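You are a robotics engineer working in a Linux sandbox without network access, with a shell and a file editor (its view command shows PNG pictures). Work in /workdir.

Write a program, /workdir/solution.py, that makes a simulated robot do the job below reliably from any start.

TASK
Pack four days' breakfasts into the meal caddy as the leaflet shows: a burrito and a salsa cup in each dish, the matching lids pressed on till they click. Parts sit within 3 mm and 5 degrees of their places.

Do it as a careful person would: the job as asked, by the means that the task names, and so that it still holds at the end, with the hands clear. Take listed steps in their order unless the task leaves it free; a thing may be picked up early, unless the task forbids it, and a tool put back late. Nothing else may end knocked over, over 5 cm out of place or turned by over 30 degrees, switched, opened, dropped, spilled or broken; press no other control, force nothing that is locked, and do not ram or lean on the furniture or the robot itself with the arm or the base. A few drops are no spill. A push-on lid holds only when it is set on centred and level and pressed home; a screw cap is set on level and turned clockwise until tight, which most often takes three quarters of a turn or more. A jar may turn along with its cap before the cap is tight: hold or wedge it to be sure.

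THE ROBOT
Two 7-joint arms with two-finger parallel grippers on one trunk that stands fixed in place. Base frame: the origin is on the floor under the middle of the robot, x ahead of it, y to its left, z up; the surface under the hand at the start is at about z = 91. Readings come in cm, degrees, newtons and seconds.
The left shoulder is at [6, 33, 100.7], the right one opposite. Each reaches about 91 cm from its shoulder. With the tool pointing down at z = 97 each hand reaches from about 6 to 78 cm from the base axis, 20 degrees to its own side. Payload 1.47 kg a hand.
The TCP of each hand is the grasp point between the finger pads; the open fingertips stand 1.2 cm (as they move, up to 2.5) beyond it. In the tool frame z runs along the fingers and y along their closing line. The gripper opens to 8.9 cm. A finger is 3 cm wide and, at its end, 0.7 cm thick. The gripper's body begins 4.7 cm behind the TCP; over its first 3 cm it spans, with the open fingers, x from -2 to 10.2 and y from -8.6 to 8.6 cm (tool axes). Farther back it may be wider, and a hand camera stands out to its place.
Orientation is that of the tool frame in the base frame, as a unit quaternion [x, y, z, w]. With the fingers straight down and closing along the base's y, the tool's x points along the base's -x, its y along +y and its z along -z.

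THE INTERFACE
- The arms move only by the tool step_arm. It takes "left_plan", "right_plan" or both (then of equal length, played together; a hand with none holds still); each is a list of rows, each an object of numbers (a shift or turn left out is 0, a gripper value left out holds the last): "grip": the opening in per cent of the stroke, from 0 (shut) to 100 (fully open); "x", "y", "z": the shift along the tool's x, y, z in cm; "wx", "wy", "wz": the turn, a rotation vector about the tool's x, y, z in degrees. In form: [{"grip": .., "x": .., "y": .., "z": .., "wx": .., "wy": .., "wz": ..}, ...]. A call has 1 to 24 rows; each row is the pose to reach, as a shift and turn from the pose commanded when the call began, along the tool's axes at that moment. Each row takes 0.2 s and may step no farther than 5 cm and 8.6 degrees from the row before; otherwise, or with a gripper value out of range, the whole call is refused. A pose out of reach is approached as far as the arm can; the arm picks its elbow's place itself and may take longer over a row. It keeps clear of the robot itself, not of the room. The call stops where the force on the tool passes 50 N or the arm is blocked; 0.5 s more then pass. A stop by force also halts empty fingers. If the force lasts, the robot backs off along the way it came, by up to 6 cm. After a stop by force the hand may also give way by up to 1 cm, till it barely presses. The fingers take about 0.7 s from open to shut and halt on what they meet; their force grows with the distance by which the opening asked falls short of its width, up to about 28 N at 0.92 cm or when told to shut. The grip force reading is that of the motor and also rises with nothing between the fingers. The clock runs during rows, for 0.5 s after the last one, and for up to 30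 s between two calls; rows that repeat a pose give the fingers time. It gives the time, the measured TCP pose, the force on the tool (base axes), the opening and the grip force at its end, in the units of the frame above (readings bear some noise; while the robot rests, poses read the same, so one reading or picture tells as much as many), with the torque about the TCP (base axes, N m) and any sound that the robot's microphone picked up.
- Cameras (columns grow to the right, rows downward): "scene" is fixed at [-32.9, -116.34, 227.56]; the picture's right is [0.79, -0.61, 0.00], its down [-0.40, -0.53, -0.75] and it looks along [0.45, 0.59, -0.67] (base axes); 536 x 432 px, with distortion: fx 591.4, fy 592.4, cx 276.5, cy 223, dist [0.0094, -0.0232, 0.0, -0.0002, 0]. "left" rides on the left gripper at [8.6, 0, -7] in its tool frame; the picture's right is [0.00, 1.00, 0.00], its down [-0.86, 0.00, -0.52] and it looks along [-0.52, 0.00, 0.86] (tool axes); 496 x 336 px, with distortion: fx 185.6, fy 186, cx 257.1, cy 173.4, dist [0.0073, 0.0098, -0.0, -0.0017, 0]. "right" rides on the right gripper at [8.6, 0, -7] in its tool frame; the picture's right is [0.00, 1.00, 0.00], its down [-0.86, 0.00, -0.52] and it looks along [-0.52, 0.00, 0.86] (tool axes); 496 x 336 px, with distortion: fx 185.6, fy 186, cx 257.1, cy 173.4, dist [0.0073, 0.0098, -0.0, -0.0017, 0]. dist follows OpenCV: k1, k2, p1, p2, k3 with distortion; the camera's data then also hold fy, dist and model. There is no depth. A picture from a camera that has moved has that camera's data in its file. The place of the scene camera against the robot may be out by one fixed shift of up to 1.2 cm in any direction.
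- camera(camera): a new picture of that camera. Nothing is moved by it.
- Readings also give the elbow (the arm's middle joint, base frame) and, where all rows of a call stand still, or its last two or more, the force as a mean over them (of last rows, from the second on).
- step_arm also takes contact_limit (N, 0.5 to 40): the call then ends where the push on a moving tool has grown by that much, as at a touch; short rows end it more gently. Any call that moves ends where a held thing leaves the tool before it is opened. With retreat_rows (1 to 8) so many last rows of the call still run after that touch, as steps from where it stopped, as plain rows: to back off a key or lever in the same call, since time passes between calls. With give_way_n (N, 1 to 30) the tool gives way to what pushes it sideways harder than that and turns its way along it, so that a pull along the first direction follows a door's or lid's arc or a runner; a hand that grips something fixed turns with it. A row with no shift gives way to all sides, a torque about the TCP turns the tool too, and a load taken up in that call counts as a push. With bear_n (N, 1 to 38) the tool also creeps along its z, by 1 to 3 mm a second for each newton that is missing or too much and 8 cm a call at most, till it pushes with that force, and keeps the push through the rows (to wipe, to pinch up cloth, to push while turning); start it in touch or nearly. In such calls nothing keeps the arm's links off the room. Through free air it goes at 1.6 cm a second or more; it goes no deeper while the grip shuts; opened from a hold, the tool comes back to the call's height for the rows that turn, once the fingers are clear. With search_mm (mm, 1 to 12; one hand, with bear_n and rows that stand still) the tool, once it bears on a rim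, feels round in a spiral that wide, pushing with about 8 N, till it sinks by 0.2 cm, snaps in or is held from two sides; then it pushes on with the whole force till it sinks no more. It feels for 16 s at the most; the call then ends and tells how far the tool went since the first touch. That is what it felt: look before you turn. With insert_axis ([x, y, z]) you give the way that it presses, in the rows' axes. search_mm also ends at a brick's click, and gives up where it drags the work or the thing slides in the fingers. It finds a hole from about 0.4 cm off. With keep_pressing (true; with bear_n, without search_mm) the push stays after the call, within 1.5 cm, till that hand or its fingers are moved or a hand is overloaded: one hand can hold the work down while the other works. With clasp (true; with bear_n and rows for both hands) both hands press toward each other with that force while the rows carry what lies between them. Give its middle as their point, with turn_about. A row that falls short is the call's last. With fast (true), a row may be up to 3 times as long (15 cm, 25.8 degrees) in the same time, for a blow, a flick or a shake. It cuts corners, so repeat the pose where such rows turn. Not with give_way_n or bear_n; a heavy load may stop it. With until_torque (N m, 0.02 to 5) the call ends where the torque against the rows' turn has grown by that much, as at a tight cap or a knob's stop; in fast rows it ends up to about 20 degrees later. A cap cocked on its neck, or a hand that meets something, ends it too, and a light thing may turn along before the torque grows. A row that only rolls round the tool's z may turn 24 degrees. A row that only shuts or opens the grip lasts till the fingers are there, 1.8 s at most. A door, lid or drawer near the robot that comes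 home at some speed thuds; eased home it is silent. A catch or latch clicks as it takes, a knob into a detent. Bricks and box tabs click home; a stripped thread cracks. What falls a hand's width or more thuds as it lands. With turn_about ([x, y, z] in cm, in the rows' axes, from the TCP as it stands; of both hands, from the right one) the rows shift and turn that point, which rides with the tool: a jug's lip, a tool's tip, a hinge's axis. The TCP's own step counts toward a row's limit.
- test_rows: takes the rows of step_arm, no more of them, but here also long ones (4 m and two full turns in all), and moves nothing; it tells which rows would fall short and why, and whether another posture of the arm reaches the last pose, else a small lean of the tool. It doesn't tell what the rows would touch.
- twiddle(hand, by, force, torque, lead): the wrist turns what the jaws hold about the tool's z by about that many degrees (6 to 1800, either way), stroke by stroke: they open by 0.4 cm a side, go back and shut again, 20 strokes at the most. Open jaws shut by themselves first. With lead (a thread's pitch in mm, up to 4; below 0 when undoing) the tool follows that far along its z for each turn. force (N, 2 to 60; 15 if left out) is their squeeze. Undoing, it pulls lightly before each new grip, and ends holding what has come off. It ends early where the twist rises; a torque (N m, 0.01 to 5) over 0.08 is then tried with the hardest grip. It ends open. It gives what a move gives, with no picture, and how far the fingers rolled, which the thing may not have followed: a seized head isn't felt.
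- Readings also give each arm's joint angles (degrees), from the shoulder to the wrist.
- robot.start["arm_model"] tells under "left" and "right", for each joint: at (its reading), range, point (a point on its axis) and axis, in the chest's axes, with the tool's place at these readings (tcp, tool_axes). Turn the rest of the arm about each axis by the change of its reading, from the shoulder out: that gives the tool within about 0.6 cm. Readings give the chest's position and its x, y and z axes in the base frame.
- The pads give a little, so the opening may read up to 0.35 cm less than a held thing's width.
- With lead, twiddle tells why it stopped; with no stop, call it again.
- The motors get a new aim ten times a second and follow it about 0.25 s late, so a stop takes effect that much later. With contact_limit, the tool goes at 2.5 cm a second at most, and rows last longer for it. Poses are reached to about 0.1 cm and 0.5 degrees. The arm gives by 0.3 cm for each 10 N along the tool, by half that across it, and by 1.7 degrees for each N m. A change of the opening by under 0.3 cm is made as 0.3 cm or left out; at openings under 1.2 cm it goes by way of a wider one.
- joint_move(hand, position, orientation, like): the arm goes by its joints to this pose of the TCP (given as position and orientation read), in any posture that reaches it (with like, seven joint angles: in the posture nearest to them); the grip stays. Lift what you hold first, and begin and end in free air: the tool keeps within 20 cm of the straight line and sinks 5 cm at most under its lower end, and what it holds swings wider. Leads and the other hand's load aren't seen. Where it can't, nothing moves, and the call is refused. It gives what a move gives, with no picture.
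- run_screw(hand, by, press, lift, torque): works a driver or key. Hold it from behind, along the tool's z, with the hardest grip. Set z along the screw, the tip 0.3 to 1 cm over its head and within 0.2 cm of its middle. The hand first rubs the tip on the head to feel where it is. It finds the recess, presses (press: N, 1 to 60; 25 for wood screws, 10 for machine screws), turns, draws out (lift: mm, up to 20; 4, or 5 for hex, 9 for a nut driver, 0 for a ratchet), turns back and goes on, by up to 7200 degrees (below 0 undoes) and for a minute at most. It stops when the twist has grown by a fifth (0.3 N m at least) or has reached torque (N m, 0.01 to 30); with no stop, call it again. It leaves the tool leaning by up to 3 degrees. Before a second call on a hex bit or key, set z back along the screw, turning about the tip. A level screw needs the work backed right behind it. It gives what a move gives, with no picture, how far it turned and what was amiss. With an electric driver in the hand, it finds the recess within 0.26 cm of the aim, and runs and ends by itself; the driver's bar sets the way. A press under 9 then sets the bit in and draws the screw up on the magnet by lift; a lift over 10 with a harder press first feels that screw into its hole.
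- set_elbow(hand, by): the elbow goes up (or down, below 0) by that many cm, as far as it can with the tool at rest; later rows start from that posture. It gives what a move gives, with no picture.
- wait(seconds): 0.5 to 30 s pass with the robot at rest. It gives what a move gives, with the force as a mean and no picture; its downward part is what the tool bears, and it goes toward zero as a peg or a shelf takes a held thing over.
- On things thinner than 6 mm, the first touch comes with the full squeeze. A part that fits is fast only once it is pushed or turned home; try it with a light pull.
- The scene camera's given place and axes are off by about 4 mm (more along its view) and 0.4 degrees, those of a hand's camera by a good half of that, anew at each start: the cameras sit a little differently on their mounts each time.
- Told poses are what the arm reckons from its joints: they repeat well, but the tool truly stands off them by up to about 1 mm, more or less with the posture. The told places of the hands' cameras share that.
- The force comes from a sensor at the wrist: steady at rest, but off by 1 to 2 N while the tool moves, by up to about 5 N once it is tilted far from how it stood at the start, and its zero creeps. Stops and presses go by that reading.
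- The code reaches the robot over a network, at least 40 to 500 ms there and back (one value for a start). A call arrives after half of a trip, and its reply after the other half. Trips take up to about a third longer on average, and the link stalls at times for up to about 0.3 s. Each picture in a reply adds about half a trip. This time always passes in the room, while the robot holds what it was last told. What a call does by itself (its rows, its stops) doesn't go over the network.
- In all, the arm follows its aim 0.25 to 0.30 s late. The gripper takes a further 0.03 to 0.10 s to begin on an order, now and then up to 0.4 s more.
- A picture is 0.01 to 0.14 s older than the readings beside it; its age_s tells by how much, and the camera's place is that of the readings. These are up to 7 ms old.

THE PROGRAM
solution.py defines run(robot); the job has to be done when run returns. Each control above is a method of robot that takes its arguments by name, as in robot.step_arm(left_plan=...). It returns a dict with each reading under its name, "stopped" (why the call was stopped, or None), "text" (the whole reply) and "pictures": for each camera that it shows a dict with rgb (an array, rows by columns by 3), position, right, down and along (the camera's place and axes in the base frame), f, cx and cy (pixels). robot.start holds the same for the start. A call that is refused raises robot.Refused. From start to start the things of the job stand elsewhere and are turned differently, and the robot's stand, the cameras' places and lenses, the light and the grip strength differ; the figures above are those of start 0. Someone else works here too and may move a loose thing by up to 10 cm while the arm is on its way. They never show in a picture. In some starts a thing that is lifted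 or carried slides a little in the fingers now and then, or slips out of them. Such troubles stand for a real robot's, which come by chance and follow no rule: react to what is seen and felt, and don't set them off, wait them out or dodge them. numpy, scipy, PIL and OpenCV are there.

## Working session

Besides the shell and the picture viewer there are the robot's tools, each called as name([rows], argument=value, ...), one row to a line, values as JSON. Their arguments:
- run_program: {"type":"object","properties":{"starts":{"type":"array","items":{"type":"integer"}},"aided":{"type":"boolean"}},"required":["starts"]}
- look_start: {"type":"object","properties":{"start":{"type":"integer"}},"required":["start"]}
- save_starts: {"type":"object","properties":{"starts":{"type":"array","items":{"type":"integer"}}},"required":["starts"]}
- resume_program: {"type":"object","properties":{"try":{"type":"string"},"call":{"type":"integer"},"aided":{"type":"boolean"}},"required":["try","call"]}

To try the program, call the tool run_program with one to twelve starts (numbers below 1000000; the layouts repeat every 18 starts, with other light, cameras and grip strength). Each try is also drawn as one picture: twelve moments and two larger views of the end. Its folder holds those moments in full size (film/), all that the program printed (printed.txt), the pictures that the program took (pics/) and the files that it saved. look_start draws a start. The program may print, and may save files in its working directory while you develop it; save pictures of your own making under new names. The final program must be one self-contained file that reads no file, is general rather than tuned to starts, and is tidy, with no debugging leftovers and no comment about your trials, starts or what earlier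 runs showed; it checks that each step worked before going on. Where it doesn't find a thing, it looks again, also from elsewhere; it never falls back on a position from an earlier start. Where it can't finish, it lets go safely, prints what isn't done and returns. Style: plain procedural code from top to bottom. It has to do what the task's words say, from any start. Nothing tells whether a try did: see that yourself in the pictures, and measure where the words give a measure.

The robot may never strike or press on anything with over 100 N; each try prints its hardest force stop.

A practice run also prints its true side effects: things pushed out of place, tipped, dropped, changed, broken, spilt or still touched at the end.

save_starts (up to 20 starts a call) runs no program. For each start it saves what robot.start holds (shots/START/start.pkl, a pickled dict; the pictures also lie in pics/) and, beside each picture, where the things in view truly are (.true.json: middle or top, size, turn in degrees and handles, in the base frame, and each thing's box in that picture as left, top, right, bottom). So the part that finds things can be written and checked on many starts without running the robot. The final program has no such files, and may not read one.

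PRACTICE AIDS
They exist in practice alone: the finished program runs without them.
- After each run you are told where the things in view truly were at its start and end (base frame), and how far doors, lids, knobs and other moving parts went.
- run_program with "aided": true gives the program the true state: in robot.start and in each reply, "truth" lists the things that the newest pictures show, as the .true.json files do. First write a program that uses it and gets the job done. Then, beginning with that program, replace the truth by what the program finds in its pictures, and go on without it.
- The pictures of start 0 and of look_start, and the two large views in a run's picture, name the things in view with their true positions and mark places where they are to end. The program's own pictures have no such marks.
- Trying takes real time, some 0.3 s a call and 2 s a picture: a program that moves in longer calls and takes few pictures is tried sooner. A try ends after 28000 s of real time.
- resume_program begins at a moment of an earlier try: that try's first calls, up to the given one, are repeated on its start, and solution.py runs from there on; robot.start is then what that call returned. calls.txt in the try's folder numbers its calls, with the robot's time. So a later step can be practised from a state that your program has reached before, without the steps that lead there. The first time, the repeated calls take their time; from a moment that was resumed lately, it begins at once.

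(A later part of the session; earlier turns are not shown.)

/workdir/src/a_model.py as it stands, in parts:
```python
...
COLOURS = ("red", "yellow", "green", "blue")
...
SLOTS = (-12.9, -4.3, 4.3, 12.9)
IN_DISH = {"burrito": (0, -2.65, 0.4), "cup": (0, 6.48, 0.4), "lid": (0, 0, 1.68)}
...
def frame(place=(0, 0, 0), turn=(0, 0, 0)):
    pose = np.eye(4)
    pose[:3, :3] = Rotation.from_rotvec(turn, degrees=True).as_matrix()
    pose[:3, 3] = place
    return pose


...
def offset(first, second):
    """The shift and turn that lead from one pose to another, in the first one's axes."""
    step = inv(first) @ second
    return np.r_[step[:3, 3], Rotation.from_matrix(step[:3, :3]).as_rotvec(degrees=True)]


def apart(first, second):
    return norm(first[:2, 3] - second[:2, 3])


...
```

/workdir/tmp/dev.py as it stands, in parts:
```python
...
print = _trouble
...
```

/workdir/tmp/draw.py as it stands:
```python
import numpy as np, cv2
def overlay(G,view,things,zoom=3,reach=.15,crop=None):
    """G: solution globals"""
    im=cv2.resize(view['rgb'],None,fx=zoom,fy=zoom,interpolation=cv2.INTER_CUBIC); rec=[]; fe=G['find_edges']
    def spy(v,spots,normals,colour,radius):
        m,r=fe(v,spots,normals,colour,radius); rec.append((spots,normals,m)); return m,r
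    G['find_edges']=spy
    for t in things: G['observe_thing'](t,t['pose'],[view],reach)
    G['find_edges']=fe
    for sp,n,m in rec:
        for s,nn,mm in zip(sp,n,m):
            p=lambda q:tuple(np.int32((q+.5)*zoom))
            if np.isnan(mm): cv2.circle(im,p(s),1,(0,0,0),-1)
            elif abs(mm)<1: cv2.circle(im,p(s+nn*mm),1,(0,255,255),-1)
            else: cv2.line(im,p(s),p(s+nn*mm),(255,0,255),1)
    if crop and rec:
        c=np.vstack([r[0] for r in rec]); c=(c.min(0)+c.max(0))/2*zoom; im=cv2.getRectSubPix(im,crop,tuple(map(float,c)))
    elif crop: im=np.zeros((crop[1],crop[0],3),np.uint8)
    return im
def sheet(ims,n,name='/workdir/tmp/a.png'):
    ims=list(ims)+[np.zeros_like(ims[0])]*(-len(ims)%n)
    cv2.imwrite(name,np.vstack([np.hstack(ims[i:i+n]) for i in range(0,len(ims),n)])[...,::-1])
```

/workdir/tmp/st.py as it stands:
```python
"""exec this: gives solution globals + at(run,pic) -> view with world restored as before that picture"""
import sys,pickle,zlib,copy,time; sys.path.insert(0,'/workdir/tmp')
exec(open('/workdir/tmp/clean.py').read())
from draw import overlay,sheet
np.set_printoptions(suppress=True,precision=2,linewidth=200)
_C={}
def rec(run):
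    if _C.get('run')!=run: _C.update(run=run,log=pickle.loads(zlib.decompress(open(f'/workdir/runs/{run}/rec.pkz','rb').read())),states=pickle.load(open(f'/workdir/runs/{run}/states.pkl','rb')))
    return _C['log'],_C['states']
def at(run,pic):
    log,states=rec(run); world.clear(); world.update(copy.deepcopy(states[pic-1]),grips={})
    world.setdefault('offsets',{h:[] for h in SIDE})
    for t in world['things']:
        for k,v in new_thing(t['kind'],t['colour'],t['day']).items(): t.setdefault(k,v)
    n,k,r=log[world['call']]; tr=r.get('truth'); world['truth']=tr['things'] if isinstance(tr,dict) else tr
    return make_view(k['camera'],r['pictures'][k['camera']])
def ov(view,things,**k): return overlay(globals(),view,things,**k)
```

```bash
cd /workdir && cat src/a_model.py; cat tmp/devtail.py; cat tmp/score.py; cat tmp/lg
```

```text
"""Packs four breakfasts into the meal caddy, in the order of the leaflet.

Lengths are in cm and angles in degrees. A pose is a 4 x 4 matrix. The frame of
a thing has its origin on the foot, z up and y along the dishes toward the cup.
"""
import cv2
import numpy as np
from numpy.linalg import inv, norm
from scipy.linalg import eigh
from scipy.ndimage import gaussian_filter1d, uniform_filter1d
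from scipy.spatial.transform import Rotation

COUNTER = 91.0
SIDE = {"left": 1, "right": -1}
STROKE = 8.89
HOVER = 5.0

DAYS = ("MON", "TUE", "WED", "THU")
COLOURS = ("red", "yellow", "green", "blue")
STEPS = {"dish": COLOURS, "burrito": ("cream",) * 4, "cup": ("red", "lime") * 2, "lid": COLOURS}
HUES = {"red": 0, "yellow": 49, "lime": 104, "green": 135, "blue": 224}
SLOTS = (-12.9, -4.3, 4.3, 12.9)
IN_DISH = {"burrito": (0, -2.65, 0.4), "cup": (0, 6.48, 0.4), "lid": (0, 0, 1.68)}
FLOORS = {"tray": 0.4, "caddy": 1.2, "dish": 0.4}

# Half width, half length and height.
SIZES = {"caddy": (19.1, 11.2, 4.5), "tray": (15.6, 7.0, 1.1), "dish": (2.7, 9.2, 2.2),
         "burrito": (2.1, 5.6, 3.6), "cup": (2.2, 2.2, 3.5), "lid": (3.0, 9.5, 3.4)}

# The robot, its newest readings, the cameras' mounts and all that has been seen.
world = {}


# ---------------------------------------------------------------- poses

def frame(place=(0, 0, 0), turn=(0, 0, 0)):
    pose = np.eye(4)
    pose[:3, :3] = Rotation.from_rotvec(turn, degrees=True).as_matrix()
    pose[:3, 3] = place
    return pose


def shifted(pose, x=0.0, y=0.0, z=0.0):
    return frame((x, y, z)) @ pose


def raised(tools, height):
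    """Tool poses drawn up by that much, square to the fingers' closing line."""
    result = tools.copy()
    result[..., :3, 3] += height * ((0, 0, 1) - tools[..., :3, 1] * tools[..., 2:3, 1])
    return result


def carried(pose, points):
    return points @ np.swapaxes(pose[..., :3, :3], -1, -2) + pose[..., None, :3, 3]


def offset(first, second):
    """The shift and turn that lead from one pose to another, in the first one's axes."""
    step = inv(first) @ second
    return np.r_[step[:3, 3], Rotation.from_matrix(step[:3, :3]).as_rotvec(degrees=True)]


def apart(first, second):
    return norm(first[:2, 3] - second[:2, 3])


def yaw_of(pose):
    return np.degrees(np.arctan2(-pose[..., 0, 1], pose[..., 1, 1]))


def is_level(pose):
    return pose[2, 2] > 0.99999


def wrapped(angle):
    return (angle + 180) % 360 - 180


def ramp(value, zero, one):
    return np.clip((value - zero) / (one - zero), 0, 1)


def grid(*axes):
    return np.stack(np.meshgrid(*axes, indexing="ij"), -1).reshape(-1, len(axes)).astype(float)


# ---------------------------------------------------------------- shapes

def outline(width, length, radius, z, x=0.0, y=0.0):
    """Points round a level rectangle with rounded corners, given by its half sizes."""
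    angles = np.radians(np.arange(0, 91, 15) if radius else [0])
    corner = np.c_[width - radius * (1 - np.cos(angles)), length - radius * (1 - np.sin(angles))]
    points = np.vstack([corner * signs for signs in grid((1, -1), (1, -1))])
    return np.c_[points + (x, y), np.full(len(points), z)]


def guides():
    """Middle and half sizes of the top of each rib that guides a dish into the caddy."""
    sides = [(x + a, 0.9 + b, 0.22, 1.6) for x in SLOTS for a in (-3.18, 3.18) for b in (-7, 7)]
    return sides + [(x, 0.9 + b, 2.79, 0.22) for x in SLOTS for b in (-9.72, 9.72)]


def faces(kind, colour):
    """The convex parts of one colour whose outlines show a thing, each with its say in a match."""
    if kind == "caddy":
        labels = [(outline(2.79, 0.86, 0, 1.21, x, -10.06), c, 1) for x, c in zip(SLOTS, COLOURS)]
        return labels + [(outline(w, l, 0, 2.05, x, y), "white", 0.5) for x, y, w, l in guides()]
    if kind == "tray":
        return [(np.r_[outline(15.57, 7.02, 2.55, 1.03), outline(14.55, 6, 2.05, 0)], colour, 1)]
    if kind == "dish":
        rings = [outline(2.7, 9.2, 0.83, 2.1), outline(2.62, 9.14, 0.83, 0.45), outline(2.4, 8.9, 0.5, 0)]
        return [(np.vstack(rings), colour, 1)]
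    if kind == "lid":
        band = np.r_[outline(2.97, 9.49, 1.12, 0.82), outline(2.97, 9.49, 1.12, 0)]
        return [(band, colour, 0.5), (outline(2.12, 1.615, 0, 3.38), "pure " + colour, 1.5)]
    if kind == "cup":
        wall = np.r_[outline(1.53, 1.53, 1.53, 0), outline(2, 2, 2, 3)]
        return [(outline(1.77, 1.77, 1.77, 3.41), colour, 2), (wall, colour, 0)]
    rings = []
    for angle in np.radians((0, 30, 60, 90)):
        ring = outline(1, 1, 1, 0)[:, [0, 2, 1]] * (2.13, 0, 1.74) * (0.48 + 0.52 * np.cos(angle))
        rings += [ring + (0, end * (3.92 + 1.53 * np.sin(angle)), 1.82) for end in (1, -1)]
    return [(np.vstack(rings), colour, 1)]


def boxes(kind, to_sight=False):
    """Rows of middle and half sizes: where a thing bars the hand, or else the sight."""
    w, l, h = SIZES[kind]
    if kind == "caddy":
        ribs = [(x, y, 1.6, a, b, 0.45) for x, y, a, b in guides()]
        handles = [(x, 0.8, 4.1, 0.5, 5.8, 0.4) if to_sight else (x, 0.8, 2.3, 0.8, 5.8, 2.2)
                   for x in (-18.5, 18.5)]
        return np.array(ribs + handles + [(0, 0, 0.55, 18.2, l, 0.55)])
    if kind == "dish" and to_sight or kind == "tray":
        return np.array([(s * (w - 0.13), 0, h / 2, 0.2, l, h / 2) for s in (1, -1)]
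                        + [(0, s * (l - 0.13), h / 2, w, 0.2, h / 2) for s in (1, -1)] + [(0, 0, 0.15, w, l, 0.15)])
    if kind == "burrito":
        return np.array([(0, 0, 1.8, w, l - 0.9, 0.9), (0, 0, 1.8, 1.7, l - 0.5, 1.5),
                         (0, 0, 1.8, 1.1, l - 0.9, 1.85), (0, 0, 1.8, 1.1, l, 1.0)])
    if kind == "cup":
        return np.array([(0, 0, 3.25, a, b, 0.25) for a, b in ((2.2, 1), (1.75, 1.75), (1, 2.2))]
                        + [(0, 0, 1.5, 1.6, 1.6, 1.5)])
    return np.array([(0, 0, h / 2, w, l, h / 2)])


def fingertip(gap):
    """How far the fingertips stand beyond the TCP at this opening."""
    return np.sqrt(5.5 ** 2 - (gap / 2 - 0.9) ** 2) - 2.96


def finger_faces(gap):
    end = fingertip(gap) - 0.22
    across = (gap / 2, gap / 2 + 0.7)
    pad = np.r_[grid((-1.44, 1.44), across, [end]), grid((-1.55, 1.55), across, (end - 0.11, end - 3.5))]
    return [(pad * (1, side, 1), "black", 1) for side in (1, -1)]


def hand_boxes(gap):
    end = fingertip(gap)
    return np.array([(0, s * (gap / 2 + 0.6), end - 2, 1.65, 0.7, 2.1) for s in (1, -1)]
                    + [(0, s * (gap / 2 + 2), end - 6, 1.6, 2.8, 2.6) for s in (1, -1)]
                    + [(0, 0, -8, 3.7, 9, 0.5), (-0.8, 0, -6.5, 1, 9, 3.8)])


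def hand_points(gap):
    """Points on the fingers, their links, the camera and the wrist, in the tool's frame."""
    end, y = fingertip(gap), gap / 2
    half = np.vstack([grid((-1.5, -0.5, 0.5, 1.5), (y, y + 0.7), [end]),
                      grid((-1.5, -0.5, 0.5, 1.5), [y + 1.2], (end - 0.7, end - 2.2)),
                      grid((-1.6, 1.6), [y + 2.2], [end - 4]), grid((-1.6, 1.6), [y + 3.3], [end - 5.5]),
                      grid((-2, 2), [y + 4.2], (-4.7, -7.7)), grid((-4, 4), [6.5], (-8, -14)),
                      grid([10.3], (1, 3), [-5.7]), grid((6.7, 11.7), [3], (-8, -10)),
                      grid([-7.2], [3], (-9.5, -13.5)), grid((-5, 5), [5], (-20, -28))])
    return np.r_[half, half * (1, -1, 1)]


def probes(kind, colour):
    """Groups of points of a thing that do (weight above 0) or don't show a colour from above."""
    w, l, h = SIZES[kind]
    if kind == "caddy":
        across = np.array((0, -2.3, 2.3))
        return [(c, 1.2, grid(x + across, np.array(ys) - 10.06), weight) for x, c in zip(SLOTS, COLOURS)
                for ys, weight in (((0.4, -0.4), 0.25), ((-1.7, -3), -0.25))]
    if kind == "cup":
        circle = outline(1, 1, 1, 0)[::2, :2]
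        return [(colour, h, np.r_[circle[:1] * 0, circle * 1.3], 1), (colour, h, circle * 2.15, -1)]
    if kind == "lid":
        band = np.r_[grid((-2.85, 2.85), np.linspace(-8, 8, 8)), grid((-1.5, 0, 1.5), (-9.35, 9.35))]
        return [(colour, h, grid((0, -1.7, 1.7), (1.1, -1.1)), 0.5), (colour, 0.5, band, 0.8),
                (colour, h, grid((-1, 0, 1), (-4.5, -2.4, 2.4, 4.5)), -0.8)]
    along, across = np.linspace(0.8 - l, l - 0.8, 7), np.linspace(0.7 - w, w - 0.7, 3)
    z = 1.9 if kind == "burrito" else h
    return [(colour, z, np.r_[[(0, 0)], grid(across, along)], 1),
            (colour, z, grid((-w - 0.8, w + 0.8), along), -0.5),
            (colour, z, grid(across, (-l - 0.8, l + 0.8)), -0.5)]


def new_thing(kind, colour, day=None):
    return {"kind": kind, "colour": colour, "day": day, "faces": faces(kind, colour), "pose": None,
            "lost": True, "packed": False, "sense": 0.0, "tries": 0}


def the(kind, day=None):
    return next(t for t in world["things"] if t["kind"] == kind and t["day"] == day)


def others(*leave_out):
    """The things whose place is known, without the given ones."""
    return [t for t in world["things"] if not t["lost"] and not any(t is o for o in leave_out)]


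def place_of(thing):
    """The pose in which the leaflet shows a part."""
    if thing["kind"] == "dish":
        return the("caddy")["pose"] @ frame((SLOTS[thing["day"]], 0.92, FLOORS["caddy"]))
    return the("dish", thing["day"])["pose"] @ frame(IN_DISH[thing["kind"]])


def levelled(thing, pose):
    """That pose, set upright on whatever floor lies under it."""
    z = COUNTER
    for other in others(thing):
        if other["kind"] in FLOORS and SIZES[other["kind"]][0] > SIZES[thing["kind"]][0] - 0.5:
            if (np.abs(offset(other["pose"], pose)[:2]) < SIZES[other["kind"]][:2]).all():
                on_dish = other["kind"] == "dish" and thing["kind"] in IN_DISH
                rise = IN_DISH[thing["kind"]][2] if on_dish else FLOORS[other["kind"]]
                z = max(z, other["pose"][2, 3] + rise)
    return frame((*pose[:2, 3], z), (0, 0, yaw_of(pose)))




# ---- development logging
import pickle, time, traceback, zlib
np.set_printoptions(suppress=True, precision=2, linewidth=200)
_run = run
_D = {}
def _P(*a): print('%6.1f' % world['reading']['time_s'], *a, file=_D['out'], flush=True)
def _pp(T): return 'None' if T is None else '(%.2f %.2f %.2f y%.1f t%.1f)' % (*T[:2, 3], T[2, 3] - 91, yaw_of(T), np.degrees(np.arccos(min(1, abs(T[2, 2])))))
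def _wrap(name, after, before=None):
    f = globals().get(name)
    if f is None: return
    def g(*a, **k):
        b = before(*a) if before else None; _D['fits'] = _D.get('fits', [])[-40:]; n = _D['n'] = _D.get('n', 0)
        r = f(*a, **k)
        try: after(r, b, ' '.join(_D['fits'][len(_D['fits']) - min(_D['n'] - n, 6):]), *a)
        except Exception as e: _P('logerr', name, repr(e))
        return r
    globals()[name] = g
def _fit(r, b, f, *a): _D['fits'].append('%.2f' % r[1]); _D['n'] += 1
def _tr(t):
    tr = _D.get('truth')
    if not tr or t['pose'] is None: return ''
    c = carried(t['pose'], np.array([[0, 0, SIZES[t['kind']][2] / 2]]))[0]
    x = [x for x in tr if x['name'].split()[-1] == t['kind'] and norm(x['centre'] - c) < 4]
    return 'est-true %s dyaw %.1f tilt %s' % (c - x[0]['centre'], 0 if t['kind'] == 'cup' else wrapped(2 * (yaw_of(t['pose']) - x[0]['yaw'] - 90)) / 2 if t['kind'] == 'burrito' else wrapped(yaw_of(t['pose']) - x[0]['yaw']), x[0]['tilt']) if x else ''
_wrap('fit', _fit)
_wrap('find', lambda r, b, f, t, *a: _P('find', name_of(t), r, _pp(t['pose']), f, 's%.2f' % t['sense'], _tr(t)))
_wrap('find_fallen', lambda r, b, f, t, *a: _P('FALLEN', name_of(t), r, _pp(t['pose']), f, _tr(t)))
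_wrap('follow', lambda r, b, f, t, v: (apart(b, t['pose']) > .25 or apart(b, v['tool']) < 4.2 and t['kind'] != 'caddy' or t['kind'] == 'caddy' and apart(b, t['pose']) > .1) and _P('  follow', name_of(t), offset(b, t['pose'])[[0, 1, 5]], f, _tr(t)), lambda t, v: t['pose'])
_wrap('doubt', lambda r, b, f, t, v: r > .5 and _P('  DOUBT', name_of(t), '%.2f' % r))
_wrap('fit_in_fingers', lambda r, b, f, t, v: _P('  fingers', None if r is None else offset(v['tool'] @ world['in hand'], r @ world['bias'])[[0, 1, 2, 3, 5]], f))
_wrap('follow_held', lambda r, b, f, t, v: _P('  held', 'SLID %s' % offset(b, world['in hand'])[1:4] if b is not world['in hand'] else '', _tr(t)), lambda *a: world['in hand'])
_wrap('put_down', lambda r, b, f, t, p: _P('  put', name_of(t), 'LOST' * bool(t['lost']), offset(place_of(t), t['pose'])[[0, 1, 2, 5]], f[-4:], _tr(t)))
_wrap('choose_plan', lambda r, b, f, t: _P('PLAN', name_of(t), 'try', t['tries'], r['hand'], 'cost %.1f' % r['cost'], 'take', _pp(t['pose'] @ r['grip']), 'put', _pp(goal_of(t, r) @ r['grip']), 'RELAY' * (r['spot'] is not None)))
_wrap('in_reach', lambda r, b, f, h, s: r or _P('  UNREACHABLE', _D['last']['text'][:260], world['reading'][h + '_joint angles']))
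_wrap('set_gap', lambda r, b, f, h, g: _P('  gap %.2f -> %.2f' % (g, r), world['reading'][h + '_grip_force'], 'N'))
_wrap('lower', lambda r, b, f, t, p, tool: _P('  lower', np.round(r, 2), 'touch' if world['reading']['stopped'] else 'free', offset(tool, tool_now(p['hand']))))
_wrap('press', lambda r, b, f, t: _P('  press', r))
_wrap('survey', lambda r, b, f: _P('leaflet', np.array(world['leaflet']), *[offset(world['told mount'][h], world['mount'][h]) for h in SIDE]))
def _trouble(*a, **k):
    if not k: _P('TROUBLE', *a); _D['troubles'] = _D.get('troubles', 0) + 1
    __builtins__['print'](*a, **k) if isinstance(__builtins__, dict) else __builtins__.print(*a, **k)
print = _trouble
class _Abort(Exception): pass
class _Rec:
    def __init__(s, robot): s.r = robot; s.start = robot.start; s.Refused = robot.Refused; s.log = [robot.start]; s.n = 0
    def __getattr__(s, name):
        def g(**k):
            if _D.get('troubles', 0) > 7 or world['reading']['time_s'] > 850: raise _Abort()
            try: r = getattr(s.r, name)(**k)
            except s.Refused as e: s.log.append((name, k, str(e))); _P('REFUSED', name, str(e)[:200]); raise
            s.log.append((name, k, r)); _D['last'] = r
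            if r.get('truth'): _D['truth'] = r['truth']['things'] if isinstance(r['truth'], dict) else r['truth']
            if name == 'camera': s.n += 1; _P('  pic', s.n, 'call', len(s.log) - 1)
            if r.get('heard'): _P('  HEARD', r['heard'])
            return r
        return g
def run(robot, out=None):
    _D['out'] = out or open('out.txt', 'w'); rec = _Rec(robot)
    try: _run(rec)
    except _Abort: print('DEV ABORT')
    finally:
        if out is None: open('rec.pkz', 'wb').write(zlib.compress(pickle.dumps(rec.log), 1))
"""score.py runs... : last truth vs places, and event counts"""
import sys,re
exec(open('/workdir/tmp/st.py').read())
for run in sys.argv[1:]:
    run=run.split('/')[-1]
    log=pickle.loads(zlib.decompress(open(f'/workdir/runs/{run}/rec.pkz','rb').read())); out=open(f'/workdir/runs/{run}/out.txt').read()
    tr=[r['truth'] for n,k,r in log[1:] if not isinstance(r,str) and r.get('truth')]
    s=''
    if tr:
        tr=tr[-1]; P=lambda x:frame(x['centre'],(0,0,x['yaw'])); c=[x for x in tr if 'caddy' in x['name']][0]; W={}
        for day,col in enumerate(COLOURS):
            d=[x for x in tr if x['name']==col+' burrito dish']
            if not d: s+=' no-'+col; continue
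            o=offset(P(c)@frame((SLOTS[day],1.0,0)),P(d[0])); W.setdefault('dish',[]).append((norm(o[:2]),abs(o[5])))
            for kind in IN_DISH:
                g=P(d[0])@frame(IN_DISH[kind]); x=[x for x in tr if x['name'].split()[-1]==kind and apart(P(x),g)<3]
                if not x: s+='' if (kind,col)==('lid','blue') else ' MISSING-%s-%s'%(col,kind); continue
                o=offset(g,P(x[0])); W.setdefault(kind,[]).append((norm(o[:2]),{'cup':x[0]['tilt'],'lid':abs(o[5]),'burrito':abs(abs(o[5])-90)}[kind]))
        s+=' '+' '.join('%s %s'%(k[:3],','.join('%.0f'%(10*a) for a,b in v)+'/%.0f'%max(b for a,b in v)) for k,v in W.items())
    low=[float(x) for x in re.findall(r'lower (-?[\d.]+)',out)]
    print(run,'t',out.split('\n')[-2].split()[0],s,'| plans',out.count('PLAN'),'relay',out.count('RELAY'),'caught',sum(x>.2 for x in low),'slid',out.count('SLID'),'lost',out.count('LOST'),'nopress',out.count('press False'),'unreach',out.count('UNREACH'))
    for l in out.split('\n'):
        if ('TROUBLE' in l and 'All four' not in l) or 'REFUSED' in l or 'HEARD' in l and 'snap' not in l: print('    ',l[:140])
#!/bin/sh
# lg run t0 t1 [grep -v pattern]
awk -v a=$2 -v b=$3 '$1>=a && $1<=b' /workdir/runs/$1/out.txt | grep -v "logerr\|${4:-XXXX}" | sed -e 's/  */ /g' -e 's/est-true/e/' -e 's/-0\. /0 /g' -e 's/ 0\. / 0 /g' -e 's/\[ /[/g' -e 's/\([ \/[-]\)0\./\1./g' | cut -c1-170
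```

```bash
cd /workdir && ls runs | tail -14; python3 tmp/score.py runs/012*; grep -h -B8 -A8 "didn't close" runs/012*51*/out.txt | cut -c1-170
```

```text
010_start29
011_start0
012_start37
012_start39
012_start41
012_start42
012_start43
012_start44
012_start45
012_start46
012_start48
012_start49
012_start50
012_start51
012_start37 t 679.1  dis 2,1,2,2/1 bur 3,1,2,1/2 cup 2,1,1,1/0 lid 0,0,0/0 | plans 23 relay 1 caught 8 slid 23 lost 0 nopress 0 unreach 0
      444.8 TROUBLE TUE lid: it can't be lined up with its place
      481.8 TROUBLE TUE lid: it can't be lined up with its place
      519.8 TROUBLE TUE lid: it can't be lined up with its place
      556.8 TROUBLE TUE lid: it can't be lined up with its place
012_start39 t 459.2  dis 1,1,1,1/1 bur 0,1,1,1/1 cup 1,1,0,1/0 lid 0,0,0/0 | plans 16 relay 0 caught 0 slid 3 lost 0 nopress 0 unreach 0
012_start41 t 615.4  dis 2,1,1,1/0 bur 2,1,3,3/0 cup 1,1,1,1/0 lid 0,0,0/0 | plans 17 relay 1 caught 8 slid 5 lost 0 nopress 0 unreach 0
012_start42 t 502.0  dis 0,1,1,1/0 bur 0,0,1,1/2 cup 2,1,1,2/0 lid 0,0,0/0 | plans 16 relay 0 caught 0 slid 0 lost 0 nopress 0 unreach 0
012_start43 t 513.5  dis 1,1,0,1/0 bur 1,1,1,2/1 cup 1,1,1,0/0 lid 0,0,0/0 | plans 17 relay 1 caught 4 slid 5 lost 0 nopress 0 unreach 6
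012_start44 t 467.2  dis 0,1,1,2/0 bur 1,0,0,2/1 cup 1,1,1,1/0 lid 0,0,0/0 | plans 18 relay 0 caught 1 slid 1 lost 0 nopress 0 unreach 0
012_start45 t 624.0  dis 1,1,1,2/1 bur 0,2,2,1/1 cup 1,1,2,1/0 lid 0,0,0/0 | plans 18 relay 1 caught 0 slid 6 lost 0 nopress 0 unreach 0
      567.0 TROUBLE TUE lid: it can't be lined up with its place
012_start46 t 648.1  dis 1,1,1,2/0 bur 0,0,1,1/1 cup 2,0,1,1/0 lid 0,0,0/0 | plans 19 relay 0 caught 9 slid 3 lost 1 nopress 1 unreach 1
      568.8 TROUBLE THU lid: it slipped out of the fingers
012_start48 t 467.2  dis 1,0,1,1/0 bur 1,2,2,1/1 cup 1,1,2,0/0 lid 0,1,0/0 | plans 16 relay 0 caught 1 slid 1 lost 0 nopress 0 unreach 0
012_start49 t 512.6  dis 2,2,1,1/0 bur 2,1,1,1/1 cup 1,2,1,0/0 lid 0,0,0/0 | plans 16 relay 0 caught 0 slid 0 lost 0 nopress 0 unreach 0
012_start50 t 558.7  dis 1,1,1,1/0 bur 1,1,1,2/1 cup 1,1,2,1/0 lid 1,0,0/0 | plans 21 relay 2 caught 2 slid 4 lost 0 nopress 0 unreach 0
      228.4 TROUBLE THU burrito: it slipped out of the fingers
      348.8 TROUBLE THU lid: the fingers met something on the way down
      359.7 TROUBLE THU lid: the fingers met something on the way down
      374.8 TROUBLE THU lid: the fingers met something on the way down
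012_start51 t 514.6  dis 0,1,1,1/0 bur 1,1,1,2/1 cup 1,1,2,1/0 lid 0,0,0/0 | plans 17 relay 0 caught 8 slid 7 lost 0 nopress 0 unreach 0
      240.2 TROUBLE WED cup: the fingers didn't close on it
 232.7   pic 44 call 160
 232.7   follow THU dish [-0.01  0.03 -0.05] 0.83 est-true [-0.01  0.09  0.  ] dyaw -0.4 tilt 0
 232.7   follow THU burrito [-0.05 -0.   -1.18] 0.88 est-true [-0.09 -0.09  0.  ] dyaw 0.1 tilt 0
 232.7   put THU cup  [  0.01  -0.09  -0.   135.08] 0.97 est-true [-0.04  0.09  0.05] dyaw 0.0 tilt 0
 232.7 PLAN WED cup try 1 right cost 0.0 take (37.87 -67.07 4.54 y132.5 t0.0) put (60.86 -11.56 6.14 y-154.6 t0.0) 
 236.1   pic 45 call 163
 236.1   follow WED cup [-0.01  0.06  0.03] 0.95 est-true [-0.04  0.09  0.05] dyaw 0.0 tilt 0
 240.2   gap 4.13 -> 4.16 0.1 N
 240.2 TROUBLE WED cup: the fingers didn't close on it
 241.2   gap 5.06 -> 5.08 0.1 N
 245.3   pic 46 call 169
 245.3 find WED cup True (46.22 -63.56 0.00 y0.3 t0.0) 0.00 0.94 s0.00 est-true [-0.08  0.04  0.05] dyaw 0.0 tilt 0
 245.3 PLAN WED cup try 2 right cost 0.1 take (46.22 -63.56 4.54 y135.3 t0.0) put (60.86 -11.56 6.14 y-154.6 t0.0) 
 247.8   pic 47 call 172
 247.8   follow WED cup [ 0.07  0.05 -0.03] 0.95 est-true [-0.01  0.09  0.05] dyaw 0.0 tilt 0
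 251.8   gap 4.13 -> 4.36 4.0 N
 251.8   pic 48 call 175
```

```bash
cd /workdir && grep -h -B2 -A2 "UNREACH" runs/012*43*/out.txt | cut -c1-400; cat tmp/st.py
```

```text
 107.6   pic 20 call 69
 107.6   put THU dish  [0.05 0.02 0.   0.19] 0.65 est-true [-0.08 -0.03 -0.  ] dyaw 0.2 tilt 0
 107.6   UNREACHABLE left hand would fall short: row 6, 7 (row 6: joint 7 at its end (1 is at the shoulder); short by 0.7 cm and 11.0 degrees; another posture of the arm reaches the last pose) [28.0, 36.5, 31.3, 66.8, -25.9, 74.6, 48.5]
 113.4   UNREACHABLE left hand would fall short: row 6, 7 (row 6: joint 7 at its end (1 is at the shoulder); short by 0.4 cm and 5.0 degrees; another posture of the arm reaches the last pose) [-28.2, -33.9, -0.2, 127.0, 16.3, 60.1, -33.1]
 113.4   UNREACHABLE left hand would fall short: row 6, 7 (row 6: joint 7 at its end (1 is at the shoulder); short by 0.4 cm and 6.0 degrees; another posture of the arm reaches the last pose) [-28.2, -33.9, -0.2, 127.0, 16.3, 60.1, -33.1]
 113.4   UNREACHABLE left hand would fall short: row 6, 7 (row 6: joint 7 at its end (1 is at the shoulder); short by 0.9 cm and 13.0 degrees; another posture of the arm reaches the last pose) [-28.2, -33.9, -0.2, 127.0, 16.3, 60.1, -33.1]
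 113.4   UNREACHABLE left hand would fall short: row 6, 7 (row 6: joint 7 at its end (1 is at the shoulder); short by 0.4 cm and 5.0 degrees; another posture of the arm reaches the last pose) [-28.2, -33.9, -0.2, 127.0, 16.3, 60.1, -33.1]
 113.4   UNREACHABLE left hand would fall short: row 6, 7 (row 6: joint 7 at its end (1 is at the shoulder); short by 0.4 cm and 6.0 degrees; another posture of the arm reaches the last pose) [-28.2, -33.9, -0.2, 127.0, 16.3, 60.1, -33.1]
 113.4 PLAN WED dish try 1 left cost 15.9 take (72.00 52.14 3.06 y-166.9 t10.0) put (67.02 36.30 3.06 y60.0 t10.0) RELAY
 118.6   pic 21 call 80
"""exec this: gives solution globals + at(run,pic) -> view with world restored as before that picture"""
import sys,pickle,zlib,copy,time; sys.path.insert(0,'/workdir/tmp')
exec(open('/workdir/tmp/clean.py').read())
from draw import overlay,sheet
np.set_printoptions(suppress=True,precision=2,linewidth=200)
_C={}
def rec(run):
    if _C.get('run')!=run: _C.update(run=run,log=pickle.loads(zlib.decompress(open(f'/workdir/runs/{run}/rec.pkz','rb').read())),states=pickle.load(open(f'/workdir/runs/{run}/states.pkl','rb')))
    return _C['log'],_C['states']
def at(run,pic):
    log,states=rec(run); world.clear(); world.update(copy.deepcopy(states[pic-1]),grips={})
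    world.setdefault('offsets',{h:[] for h in SIDE})
    for t in world['things']:
        for k,v in new_thing(t['kind'],t['colour'],t['day']).items(): t.setdefault(k,v)
    n,k,r=log[world['call']]; tr=r.get('truth'); world['truth']=tr['things'] if isinstance(tr,dict) else tr
    return make_view(k['camera'],r['pictures'][k['camera']])
def ov(view,things,**k): return overlay(globals(),view,things,**k)
```

```bash
cd /workdir && for r in 012_start41 012_start37; do echo $r; grep -n "burrito" runs/$r/out.txt | grep -v "find\|PLAN" | cut -c1-150 | sed 's/  */ /g' | head -40; done; grep -h "gap 4.07" runs/012*/out.txt | awk '{printf "%s/%s ", $5,$6}'
```

```text
012_start41
102: 185.2 follow MON burrito [-0.13 -0.1 0.47] 0.93 est-true [-0. -0.02 0. ] dyaw 0.2 tilt 0
115: 207.3 put MON burrito [ 0.07 -0.05 0. -0.25] 0.92 est-true [ 0.01 -0.05 0. ] dyaw 0.1 tilt 0
118: 210.5 follow TUE burrito [-0.21 -0.2 -0.25] 0.93 est-true [-0.01 -0.02 0. ] dyaw 0.1 tilt 0
131: 234.3 put TUE burrito [ 0.06 -0.01 0. 0.84] 0.92 est-true [-0. 0.01 0. ] dyaw 0.9 tilt 0
134: 244.2 follow WED burrito [-0.12 -0.13 -0.13] 0.93 est-true [-0.15 -0.12 -0. ] dyaw 0.2 tilt 0
135: 244.2 follow MON burrito [-0.03 -0.31 -1.06] 0.67 est-true [-0.21 -0.12 0. ] dyaw 0.2 tilt 0
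147: 266.3 put WED burrito [ 0.31 -0.03 -0. 0.52] 0.92 est-true [-0.1 -0.07 0. ] dyaw 0.8 tilt 0
150: 273.6 follow THU burrito [-0.01 -0.04 0.01] 0.93 est-true [-0.03 0. 0. ] dyaw -0.1 tilt 0
163: 296.5 put THU burrito [ 0.29 0.1 -0. -0. ] 0.75 est-true [ 0.07 -0.07 0. ] dyaw 0.4 tilt 0
165: 299.5 follow MON burrito [-0.19 0.41 -1.93] 0.84 est-true [0.19 0.09 0. ] dyaw -1.7 tilt 0
176: 318.3 follow WED burrito [ 0.06 -0.08 0.47] 0.90 est-true [-0.1 -0.12 0. ] dyaw 1.1 tilt 0
177: 318.3 follow THU burrito [ 0.16 -0.21 -0.36] 0.86 est-true [-0.13 -0.24 0. ] dyaw -0.0 tilt 0
182: 330.7 follow WED burrito [ 0. 0.02 -0.34] 0.91 est-true [-0.07 -0.13 0. ] dyaw 0.8 tilt 0
194: 344.1 follow THU burrito [-0.15 -0.01 1.23] 0.88 est-true [-0.11 -0.22 0. ] dyaw 2.0 tilt 0
199: 356.7 follow THU burrito [-0.11 -0.01 -1.36] 0.92 est-true [-0.13 -0.11 0. ] dyaw 0.6 tilt 0
211: 371.9 follow TUE burrito [-0.12 -0.12 1.77] 0.84 est-true [-0.17 0.13 0. ] dyaw 1.9 tilt 0
217: 384.9 follow TUE burrito [ 0.21 0.01 -0.39] 0.92 est-true [-0.15 -0.08 0. ] dyaw 1.5 tilt 0
230: 399.4 follow MON burrito [ 0.05 -0.25 0.04] 0.81 est-true [-0.06 0.04 0. ] dyaw -1.7 tilt 0
235: 412.8 follow MON burrito [ 0.24 -0.04 1.78] 0.92 est-true [-0.1 -0.2 0. ] dyaw 0.1 tilt 0
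242: 418.0 follow THU burrito [-0. -0.03 0.06] 0.84 est-true [-0.15 -0.11 0. ] dyaw 0.7 tilt 0
252: 429.9 follow THU burrito [0. 0. 0.] 0.00 est-true [-0.15 -0.11 0. ] dyaw 0.7 tilt 0
257: 440.8 follow THU burrito [0. 0. 0.] 0.00 est-true [-0.15 -0.11 0. ] dyaw 0.7 tilt 0
264: 450.3 follow WED burrito [ 0.01 0.01 -0.15] 0.91 est-true [-0.1 -0.07 0. ] dyaw 0.9 tilt 0
274: 464.6 follow WED burrito [ 0. -0. -0.] 0.00 est-true [-0.1 -0.07 0. ] dyaw 0.9 tilt 0
279: 475.4 follow WED burrito [ 0. -0. -0.] 0.00 est-true [-0.1 -0.07 0. ] dyaw 0.9 tilt 0
286: 485.1 follow MON burrito [0. 0.02 0.55] 0.92 est-true [-0.09 -0.21 0. ] dyaw 0.7 tilt 0
296: 501.2 follow MON burrito [ 0. 0. -0.] 0.00 est-true [-0.09 -0.21 0. ] dyaw 0.7 tilt 0
302: 509.8 follow MON burrito [ 0. 0. -0.] 0.00 est-true [-0.09 -0.21 0. ] dyaw 0.7 tilt 0
308: 518.4 follow MON burrito [ 0. 0. -0.] 0.00 est-true [ 0.01 -0.21 0. ] dyaw 0.7 tilt 0
314: 526.1 follow MON burrito [ 0. 0. -0.] 0.00 est-true [ 0.01 -0.21 0. ] dyaw 0.7 tilt 0
320: 536.5 follow MON burrito [ 0. 0. -0.] 0.00 est-true [ 0.01 -0.21 0. ] dyaw 0.7 tilt 0
326: 545.3 follow MON burrito [ 0. 0. -0.] 0.00 est-true [ 0.01 -0.01 0. ] dyaw 0.7 tilt 0
332: 553.5 follow MON burrito [ 0. 0. -0.] 0.00 est-true [ 0.11 -0.01 0. ] dyaw 0.7 tilt 0
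338: 564.4 follow MON burrito [ 0. 0. -0.] 0.00 est-true [ 0.11 -0.01 0. ] dyaw 0.7 tilt 0
346: 573.7 follow TUE burrito [-0.06 -0.09 0.71] 0.91 est-true [-0.2 -0.1 0. ] dyaw -0.1 tilt 0
356: 588.2 follow TUE burrito [0. 0. 0.] 0.00 est-true [-0.2 -0.1 0. ] dyaw -0.1 tilt 0
361: 599.4 follow TUE burrito [0. 0. 0.] 0.00 est-true [-0.2 -0.2 0. ] dyaw -0.1 tilt 0
012_start37
108: 175.0 follow MON burrito [-0.02 -0.05 0.21] 0.93 est-true [-0.03 -0.09 -0. ] dyaw 0.3 tilt 0
122: 192.3 put MON burrito [ 0.11 -0.11 -0. 1.46] 0.92 est-true [-0.07 -0.07 0. ] dyaw -0.2 tilt 0
125: 196.0 follow TUE burrito [ 0.05 -0.01 0.18] 0.93 est-true [ 0.01 -0.03 -0. ] dyaw 0.3 tilt 0
138: 215.9 put TUE burrito [ 0.14 -0.02 0. 1.08] 0.85 est-true [-0.07 -0.12 0. ] dyaw -0.6 tilt 0
141: 219.7 follow WED burrito [ 0.06 0.03 -0.02] 0.93 est-true [ 0.09 -0.05 -0. ] dyaw 0.4 tilt 0
153: 238.4 put WED burrito [ 0.19 -0.1 0. 1.71] 0.92 est-true [-0.09 -0.07 0. ] dyaw 0.8 tilt 0
156: 241.3 follow THU burrito [-0.13 0.06 0.01] 0.93 est-true [-0.01 -0.04 0. ] dyaw 0.3 tilt 0
168: 262.1 put THU burrito [ 0.17 -0.18 0. 2. ] 0.90 est-true [-0.16 -0.13 0. ] dyaw 0.4 tilt 0
180: 277.8 follow MON burrito [0.12 0.04 1.52] 0.90 est-true [ 0.01 -0.19 0. ] dyaw 1.3 tilt 0
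185: 287.9 follow MON burrito [-0.13 -0. -0.83] 0.92 est-true [ 0. -0.05 0. ] dyaw 0.5 tilt 0
198: 304.5 follow TUE burrito [-0.27 0.15 -0.27] 0.93 est-true [0.09 0. 0. ] dyaw -0.4 tilt 0
199: 304.5 follow THU burrito [0.06 0.17 0.24] 0.80 est-true [ 0.01 -0.19 0. ] dyaw 0.7 tilt 0
204: 315.6 follow THU burrito [-0.01 -0.04 -0.98] 0.87 est-true [-0.03 -0.18 0. ] dyaw -0.3 tilt 0
216: 327.0 follow WED burrito [-0.24 -0.05 -1.92] 0.73 est-true [0. 0.26 0. ] dyaw -1.1 tilt 0
222: 338.1 follow WED burrito [0.17 0.01 2.11] 0.90 est-true [0. 0.09 0. ] dyaw 1.0 tilt 0
234: 350.4 follow TUE burrito [-0.03 0.08 1.87] 0.73 est-true [0.17 0.03 0. ] dyaw 1.4 tilt 0
240: 360.9 follow TUE burrito [ 0.04 -0.08 -0.24] 0.92 est-true [ 0.09 -0.01 0. ] dyaw 1.2 tilt 0
247: 365.4 follow WED burrito [-0.05 0.04 0.56] 0.91 est-true [-0.08 -0.04 0. ] dyaw 0.4 tilt 0
258: 375.5 follow WED burrito [ 0. 0. -0.] 0.00 est-true [-0.08 -0.04 0. ] dyaw 0.4 tilt 0
264: 385.7 follow WED burrito [ 0. 0. -0.] 0.00 est-true [-0.08 -0.04 0. ] dyaw 0.4 tilt 0
271: 393.8 follow THU burrito [-0.04 -0. 1.85] 0.62 est-true [-0.14 -0.09 -0. ] dyaw 0.7 tilt 0
281: 404.4 follow THU burrito [-0. -0. 0.] 0.00 est-true [-0.14 -0.09 -0. ] dyaw 0.7 tilt 0
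286: 414.4 follow THU burrito [-0. -0. 0.] 0.00 est-true [-0.14 -0.09 -0. ] dyaw 0.7 tilt 0
293: 422.9 follow TUE burrito [ 0.05 -0.05 -0.1 ] 0.92 est-true [ 0.05 -0.04 0. ] dyaw -0.4 tilt 0
303: 437.1 follow MON burrito [-0.29 -0.05 -2.37] 0.88 est-true [0.04 0.14 0. ] dyaw 0.2 tilt 0
304: 437.1 follow TUE burrito [0. 0. 0.] 0.00 est-true [ 0.05 -0.04 0. ] dyaw -0.4 tilt 0
309: 439.2 follow TUE burrito [0. 0. 0.] 0.00 est-true [ 0.05 -0.04 0. ] dyaw -0.4 tilt 0
314: 441.0 follow TUE burrito [0. 0. 0.] 0.00 est-true [ 0.05 -0.04 0. ] dyaw -0.4 tilt 0
319: 443.0 follow TUE burrito [0. 0. 0.] 0.00 est-true [ 0.05 -0.04 0. ] dyaw -0.4 tilt 0
324: 444.8 follow TUE burrito [0. 0. 0.] 0.00 est-true [ 0.05 -0.04 0. ] dyaw -0.4 tilt 0
333: 461.4 follow TUE burrito [-0. -0.01 0.07] 0.92 est-true [ 0.04 -0.03 0. ] dyaw -0.3 tilt 0
336: 465.8 follow TUE burrito [ 0.32 0.09 -0.93] 0.54 est-true [ 0.13 -0.35 0. ] dyaw -1.2 tilt 0
344: 476.0 follow TUE burrito [0. 0. 0.] 0.00 est-true [ 0.13 -0.35 0. ] dyaw -1.2 tilt 0
349: 477.5 follow TUE burrito [0. 0. 0.] 0.00 est-true [ 0.13 -0.35 0. ] dyaw -1.2 tilt 0
355: 478.9 follow TUE burrito [0. 0. 0.] 0.00 est-true [ 0.13 -0.35 0. ] dyaw -1.2 tilt 0
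360: 480.4 follow TUE burrito [0. 0. 0.] 0.00 est-true [ 0.13 -0.35 0. ] dyaw -1.2 tilt 0
365: 481.8 follow TUE burrito [0. 0. 0.] 0.00 est-true [ 0.13 -0.35 0. ] dyaw -1.2 tilt 0
375: 499.9 follow TUE burrito [-0.28 -0.09 0.3 ] 0.91 est-true [ 0.05 -0.07 0. ] dyaw -0.9 tilt 0
378: 504.3 follow TUE burrito [0.27 0.21 0.39] 0.84 est-true [ 0.25 -0.35 0. ] dyaw -0.6 tilt 0
387: 514.3 follow TUE burrito [0. 0. 0.] 0.00 est-true [ 0.25 -0.35 0. ] dyaw -0.6 tilt 0
4.24/7.5 4.24/7.0 4.24/7.7 4.24/7.5 4.25/3.6 4.25/3.7 4.25/3.7 4.25/3.5 4.24/3.0 4.24/3.3 4.24/3.7 4.24/3.7 4.25/3.5 4.25/3.8 4.25/3.7 4.25/3.8 4.25/3.6 4.25/3.2 4.25/3.5 4.25/3.2 4.25/8.1 4.25/8.4 4.25/7.8 4.25/8.2 4.25/3.1 4.25/3.4 4.25/3.2 4.25/4.0 4.24/3.5 4.24/3.0 4.24/3.8 4.24/3.9 4.25/8.2 4.25/7.9 4.25/8.8 4.25/8.5 4.23/7.6 4.23/8.3 4.23/8.3 4.23/8.1 4.24/3.2 4.24/3.6 4.24/3.9 4.24/3.4 4.24/3.7 4.22/3.5 4.22/3.5 4.22/3.5 4.22/3.6 
```

```bash
cd /workdir && tmp/lg 012_start41 234 300 "pic\|XXXX"; grep -h "put .* burrito" runs/01[02]*/out.txt | sed 's/.*burrito *\[ *\([^]]*\)\].*/\1/' | awk '{printf "%s,%s ", $1,$2}'
```

```text
 234.3 follow TUE dish [.01 .02 -.04] .81 e [-.06 .01 0 ] dyaw .1 tilt 0
 234.3 put TUE burrito [.06 -.01 0 .84] .92 e [0 .01 0 ] dyaw .9 tilt 0
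 239.6 PLAN WED burrito try 1 right cost 1.8 take (47.59 20.97 4.25 y176.3 t18.0) put (59.14 -12.20 5.45 y-176.5 t18.0) 
 244.2 follow WED burrito [-.12 -.13 -.13] .93 e [-.15 -.12 0 ] dyaw .2 tilt 0
 244.2 follow MON burrito [-.03 -.31 -1.06] .67 e [-.21 -.12 0 ] dyaw .2 tilt 0
 249.0 gap 4.07 -> 4.24 3.7 N
 249.0 fingers [.06 .02 -.42 .47 -.08] .90
 254.5 fingers [-.03 -.04 .42 -2.27 .04] .91
 254.5 held SLID [.03 .42 0 ] e [-.04 -.04 .51] dyaw .1 tilt 0
 254.5 follow WED dish [0 -.09 -.08] .91 e [-.12 -.03 0 ] dyaw .4 tilt 0
 262.4 lower .06 free [.38 .06 -1.19 -.11 .12 .2 ]
 263.7 gap 5.44 -> 5.43 .0 N
 266.3 follow WED dish [-.02 -.02 -.11] .80 e [-.14 -.01 0 ] dyaw .3 tilt 0
 266.3 put WED burrito [.31 -.03 0 .52] .92 e [-.1 -.07 0 ] dyaw .8 tilt 0
 271.2 PLAN THU burrito try 1 left cost 8.4 take (48.21 35.73 4.31 y174.9 t39.0) put (59.29 -20.94 5.51 y-176.8 t39.0) 
 273.6 follow THU burrito [-.01 -.04 .01] .93 e [-.03 0 . ] dyaw -.1 tilt 0
 273.6 follow tray [-.01 -.11 .11] .97 
 278.4 gap 4.07 -> 4.24 3.7 N
 278.4 fingers [.08 .26 -.51 5.49 .11] .89
 284.8 fingers [-.03 -.16 .3 -2.84 -.08] .79
 284.8 held SLID [-.07 .3 0 ] e [-.06 -.01 .31] dyaw -.0 tilt 0
 284.8 follow THU dish [-.03 .07 .19] .84 e [0 -.03 0 ] dyaw .4 tilt 0
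 292.5 lower .05 free [.81 -.04 -.92 -.01 -.28 -.25]
 293.8 gap 5.44 -> 5.43 .1 N
 296.5 follow THU dish [0 . -.05] .89 e [0 -.03 0 ] dyaw .4 tilt 0
 296.5 put THU burrito [.29 .1 0 0 ] .75 e [.07 -.07 0 ] dyaw .4 tilt 0
 299.5 follow MON burrito [-.19 .41 -1.93] .84 e [.19 .09 0 ] dyaw -1.7 tilt 0
0.1,0.08 0.04,-0.01 0.16,-0.07 0.06,-0.22 0.14,-0.08 0.22,-0.12 0.19,-0.05 0.28,-0.01 -0.06,-0.04 -0.02,-0.04 0.1,-0. 0.04,-0.05 0.12,-0. 0.17,-0.08 0.18,-0.01 0.07,-0.07 0.11,-0.11 0.14,-0.02 0.19,-0.1 0.17,-0.18 -0.01,-0.06 0.16,-0.12 0.19,-0.02 0.15,-0.11 0.07,-0.05 0.06,-0.01 0.31,-0.03 0.29,0.1 -0.02,-0.05 -0.05,-0.02 0.19,0.01 0.11,-0.08 0.12,-0.08 0.07,0.06 0.19,0.08 -0.1,0.04 0.14,-0.03 0.11,-0.11 0.16,0.05 0.02,-0.01 0.08,0.01 0.2,0.02 -0.01,0.01 0.1,-0.16 0.15,-0.01 -0.05,-0.03 0.05,-0.06 -0.18,-0.03 0.06,-0.04 0.21,0.14 0.13,-0.22 0.14,-0.16 -0.05,-0.02 -0.,-0.11 0.09,0.05 0.02,-0.16 0.09,0.01 0.02,0.01 0.06,-0.04 0.3,-0.11 0.09,-0.11 0.06,0.02 0.11,-0.03 0.18,-0.15 
```

```bash
cd /workdir && cat > tmp/t_bur.py <<'E'
import glob
exec(open('/workdir/tmp/st.py').read())
A={'burrito':[],'cup':[],'dish':[]}
for run in sys.argv[1:]:
    run=run.split('/')[-1]
    log=pickle.loads(zlib.decompress(open(f'/workdir/runs/{run}/rec.pkz','rb').read()))
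    tr=[r['truth'] for n,k,r in log[1:] if not isinstance(r,str) and r.get('truth')][-1]
    P=lambda x:frame(x['centre'],(0,0,x['yaw'])); c=[x for x in tr if 'caddy' in x['name']][0]
    row=[]
    for day,col in enumerate(COLOURS):
        d=[x for x in tr if x['name']==col+' burrito dish']
        if not d: continue
        A['dish'].append(offset(P(c)@frame((SLOTS[day],1.0,0)),P(d[0]))[:2])
        for kind in ('burrito','cup'):
            g=P(d[0])@frame(IN_DISH[kind]); x=[x for x in tr if x['name'].split()[-1]==kind and apart(P(x),g)<3]
            if x:
                o=offset(g,P(x[0])); A[kind].append(o[:2])
                if kind=='burrito': row.append('%.2f,%.2f'%tuple(o[:2]))
    print(run,*row)
for k,v in A.items(): v=np.array(v); print(k,len(v),'mean',v.mean(0),'sd',v.std(0),'max',norm(v,axis=1).max())
E
python3 tmp/t_bur.py runs/010* runs/012*
```

```text
010_start0 0.01,0.05 0.01,-0.05 0.11,-0.06 0.00,-0.15
010_start20 0.01,-0.19 0.22,-0.13 0.22,-0.13 0.14,-0.01
010_start22 -0.03,0.04 -0.03,0.04 -0.08,-0.06 -0.04,-0.06
010_start29 -0.03,0.02 -0.02,-0.08 0.08,-0.07 -0.12,-0.09
012_start37 0.00,-0.25 0.09,0.05 0.10,-0.15 0.05,-0.05
012_start39 0.03,0.03 -0.03,0.04 0.12,-0.08 0.12,-0.08
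012_start41 0.16,-0.06 0.06,-0.06 0.26,-0.07 0.26,0.03
012_start42 -0.02,0.04 -0.02,0.04 0.08,0.05 0.08,0.05
012_start43 -0.06,0.10 0.07,-0.08 0.04,0.12 -0.16,0.08
012_start44 0.10,0.05 0.00,0.05 0.00,0.05 -0.00,-0.15
012_start45 -0.01,0.05 -0.15,-0.05 0.04,0.15 -0.05,-0.05
012_start46 0.01,0.05 0.01,0.05 0.01,-0.05 -0.09,-0.05
012_start48 0.04,0.05 0.05,-0.15 0.24,0.06 0.04,-0.05
012_start49 -0.19,-0.04 0.01,-0.05 0.01,-0.05 0.01,-0.05
012_start50 -0.07,0.03 0.03,0.04 0.04,-0.06 0.24,-0.04
012_start51 0.03,0.04 0.04,-0.06 0.03,0.04 0.04,-0.16
burrito 64 mean [ 0.03 -0.02] sd [0.09 0.08] max 0.26675668768937877
cup 64 mean [ 0.01 -0.03] sd [0.1  0.09] max 0.263428179827517
dish 64 mean [0.01 0.04] sd [0.06 0.09] max 0.22616682354106402
```

```bash
cd /workdir && python3 - <<'E'
import re,glob,numpy as np
np.set_printoptions(precision=3,suppress=True)
A={}
for f in sorted(glob.glob('runs/012*/out.txt')):
    row={}
    for m in re.finditer(r'put \w+ (\w+) +\[([^\]]*)\]',open(f).read()):
        v=[float(x) for x in m[2].split()]; A.setdefault(m[1],[]).append(v); row.setdefault(m[1],[]).append('%.0f,%.0f'%(100*v[0],100*v[1]))
    print(f[5:16],'cup',*row['cup'],' dish',*row['dish'])
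for k,v in A.items():
    v=np.array(v); v=v[np.hypot(v[:,0],v[:,1])<1]; print(k,len(v),v.mean(0),v.std(0),np.sort(np.hypot(v[:,0],v[:,1]))[-4:])
E
```

```text
012_start37 cup 5,3 -6,-8 0,-0 -0,-6  dish 1,5 1,9 3,4 -1976,-1991 -2,6
012_start39 cup -5,-1 -8,-6 4,-6 9,6  dish 6,2 6,-3 10,2 1,10
012_start41 cup -3,-2 -3,-3 3,-8 -0,8  dish 1,2 0,4 9,-0 -1598,-1878 -4,6
012_start42 cup 3,4 6,5 12,-7 -12,-2  dish -1,3 -0,-2 -1,8 1,0
012_start43 cup -3,4 11,-8 -7,-10 -6,-4  dish 4,-9 4,3 5,2 -4345,511 2,-7
012_start44 cup 7,-5 -4,1 3,7 -5,-10  dish 5,5 -1,1 1,8 4,8
012_start45 cup 5,-9 5,5 10,8 5,9  dish -4,9 1,8 7,1 5,7
012_start46 cup -0,-17 0,-3 -1,-5 -13,-8  dish 2,-1 5,-6 5,4 -5,3
012_start48 cup 5,1 8,5 18,-3 4,-9  dish -3,2 1,6 3,6 10,1
012_start49 cup 5,-5 7,4 8,-2 17,-3  dish 6,11 3,7 3,-5 2,-2
012_start50 cup 2,2 8,6 -7,-11 6,6  dish -2,10 2,6 8,10 3,-4
012_start51 cup 1,-9 -6,6 8,-1 10,-3  dish -1,6 6,-4 4,9 3,10
dish 48 [ 0.025  0.034  0.    -0.036] [0.035 0.05  0.    0.168] [0.102 0.104 0.125 0.128]
burrito 48 [ 0.096 -0.042  0.     1.086] [0.099 0.076 0.    1.062] [0.256 0.307 0.311 0.32 ]
cup 48 [  0.022  -0.018   0.    125.498] [ 0.068  0.061  0.    24.618] [0.153 0.17  0.173 0.182]
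lid 49 [-0.014 -0.012  0.    -0.034] [0.029 0.059 0.    0.213] [0.151 0.17  0.19  0.231]
```

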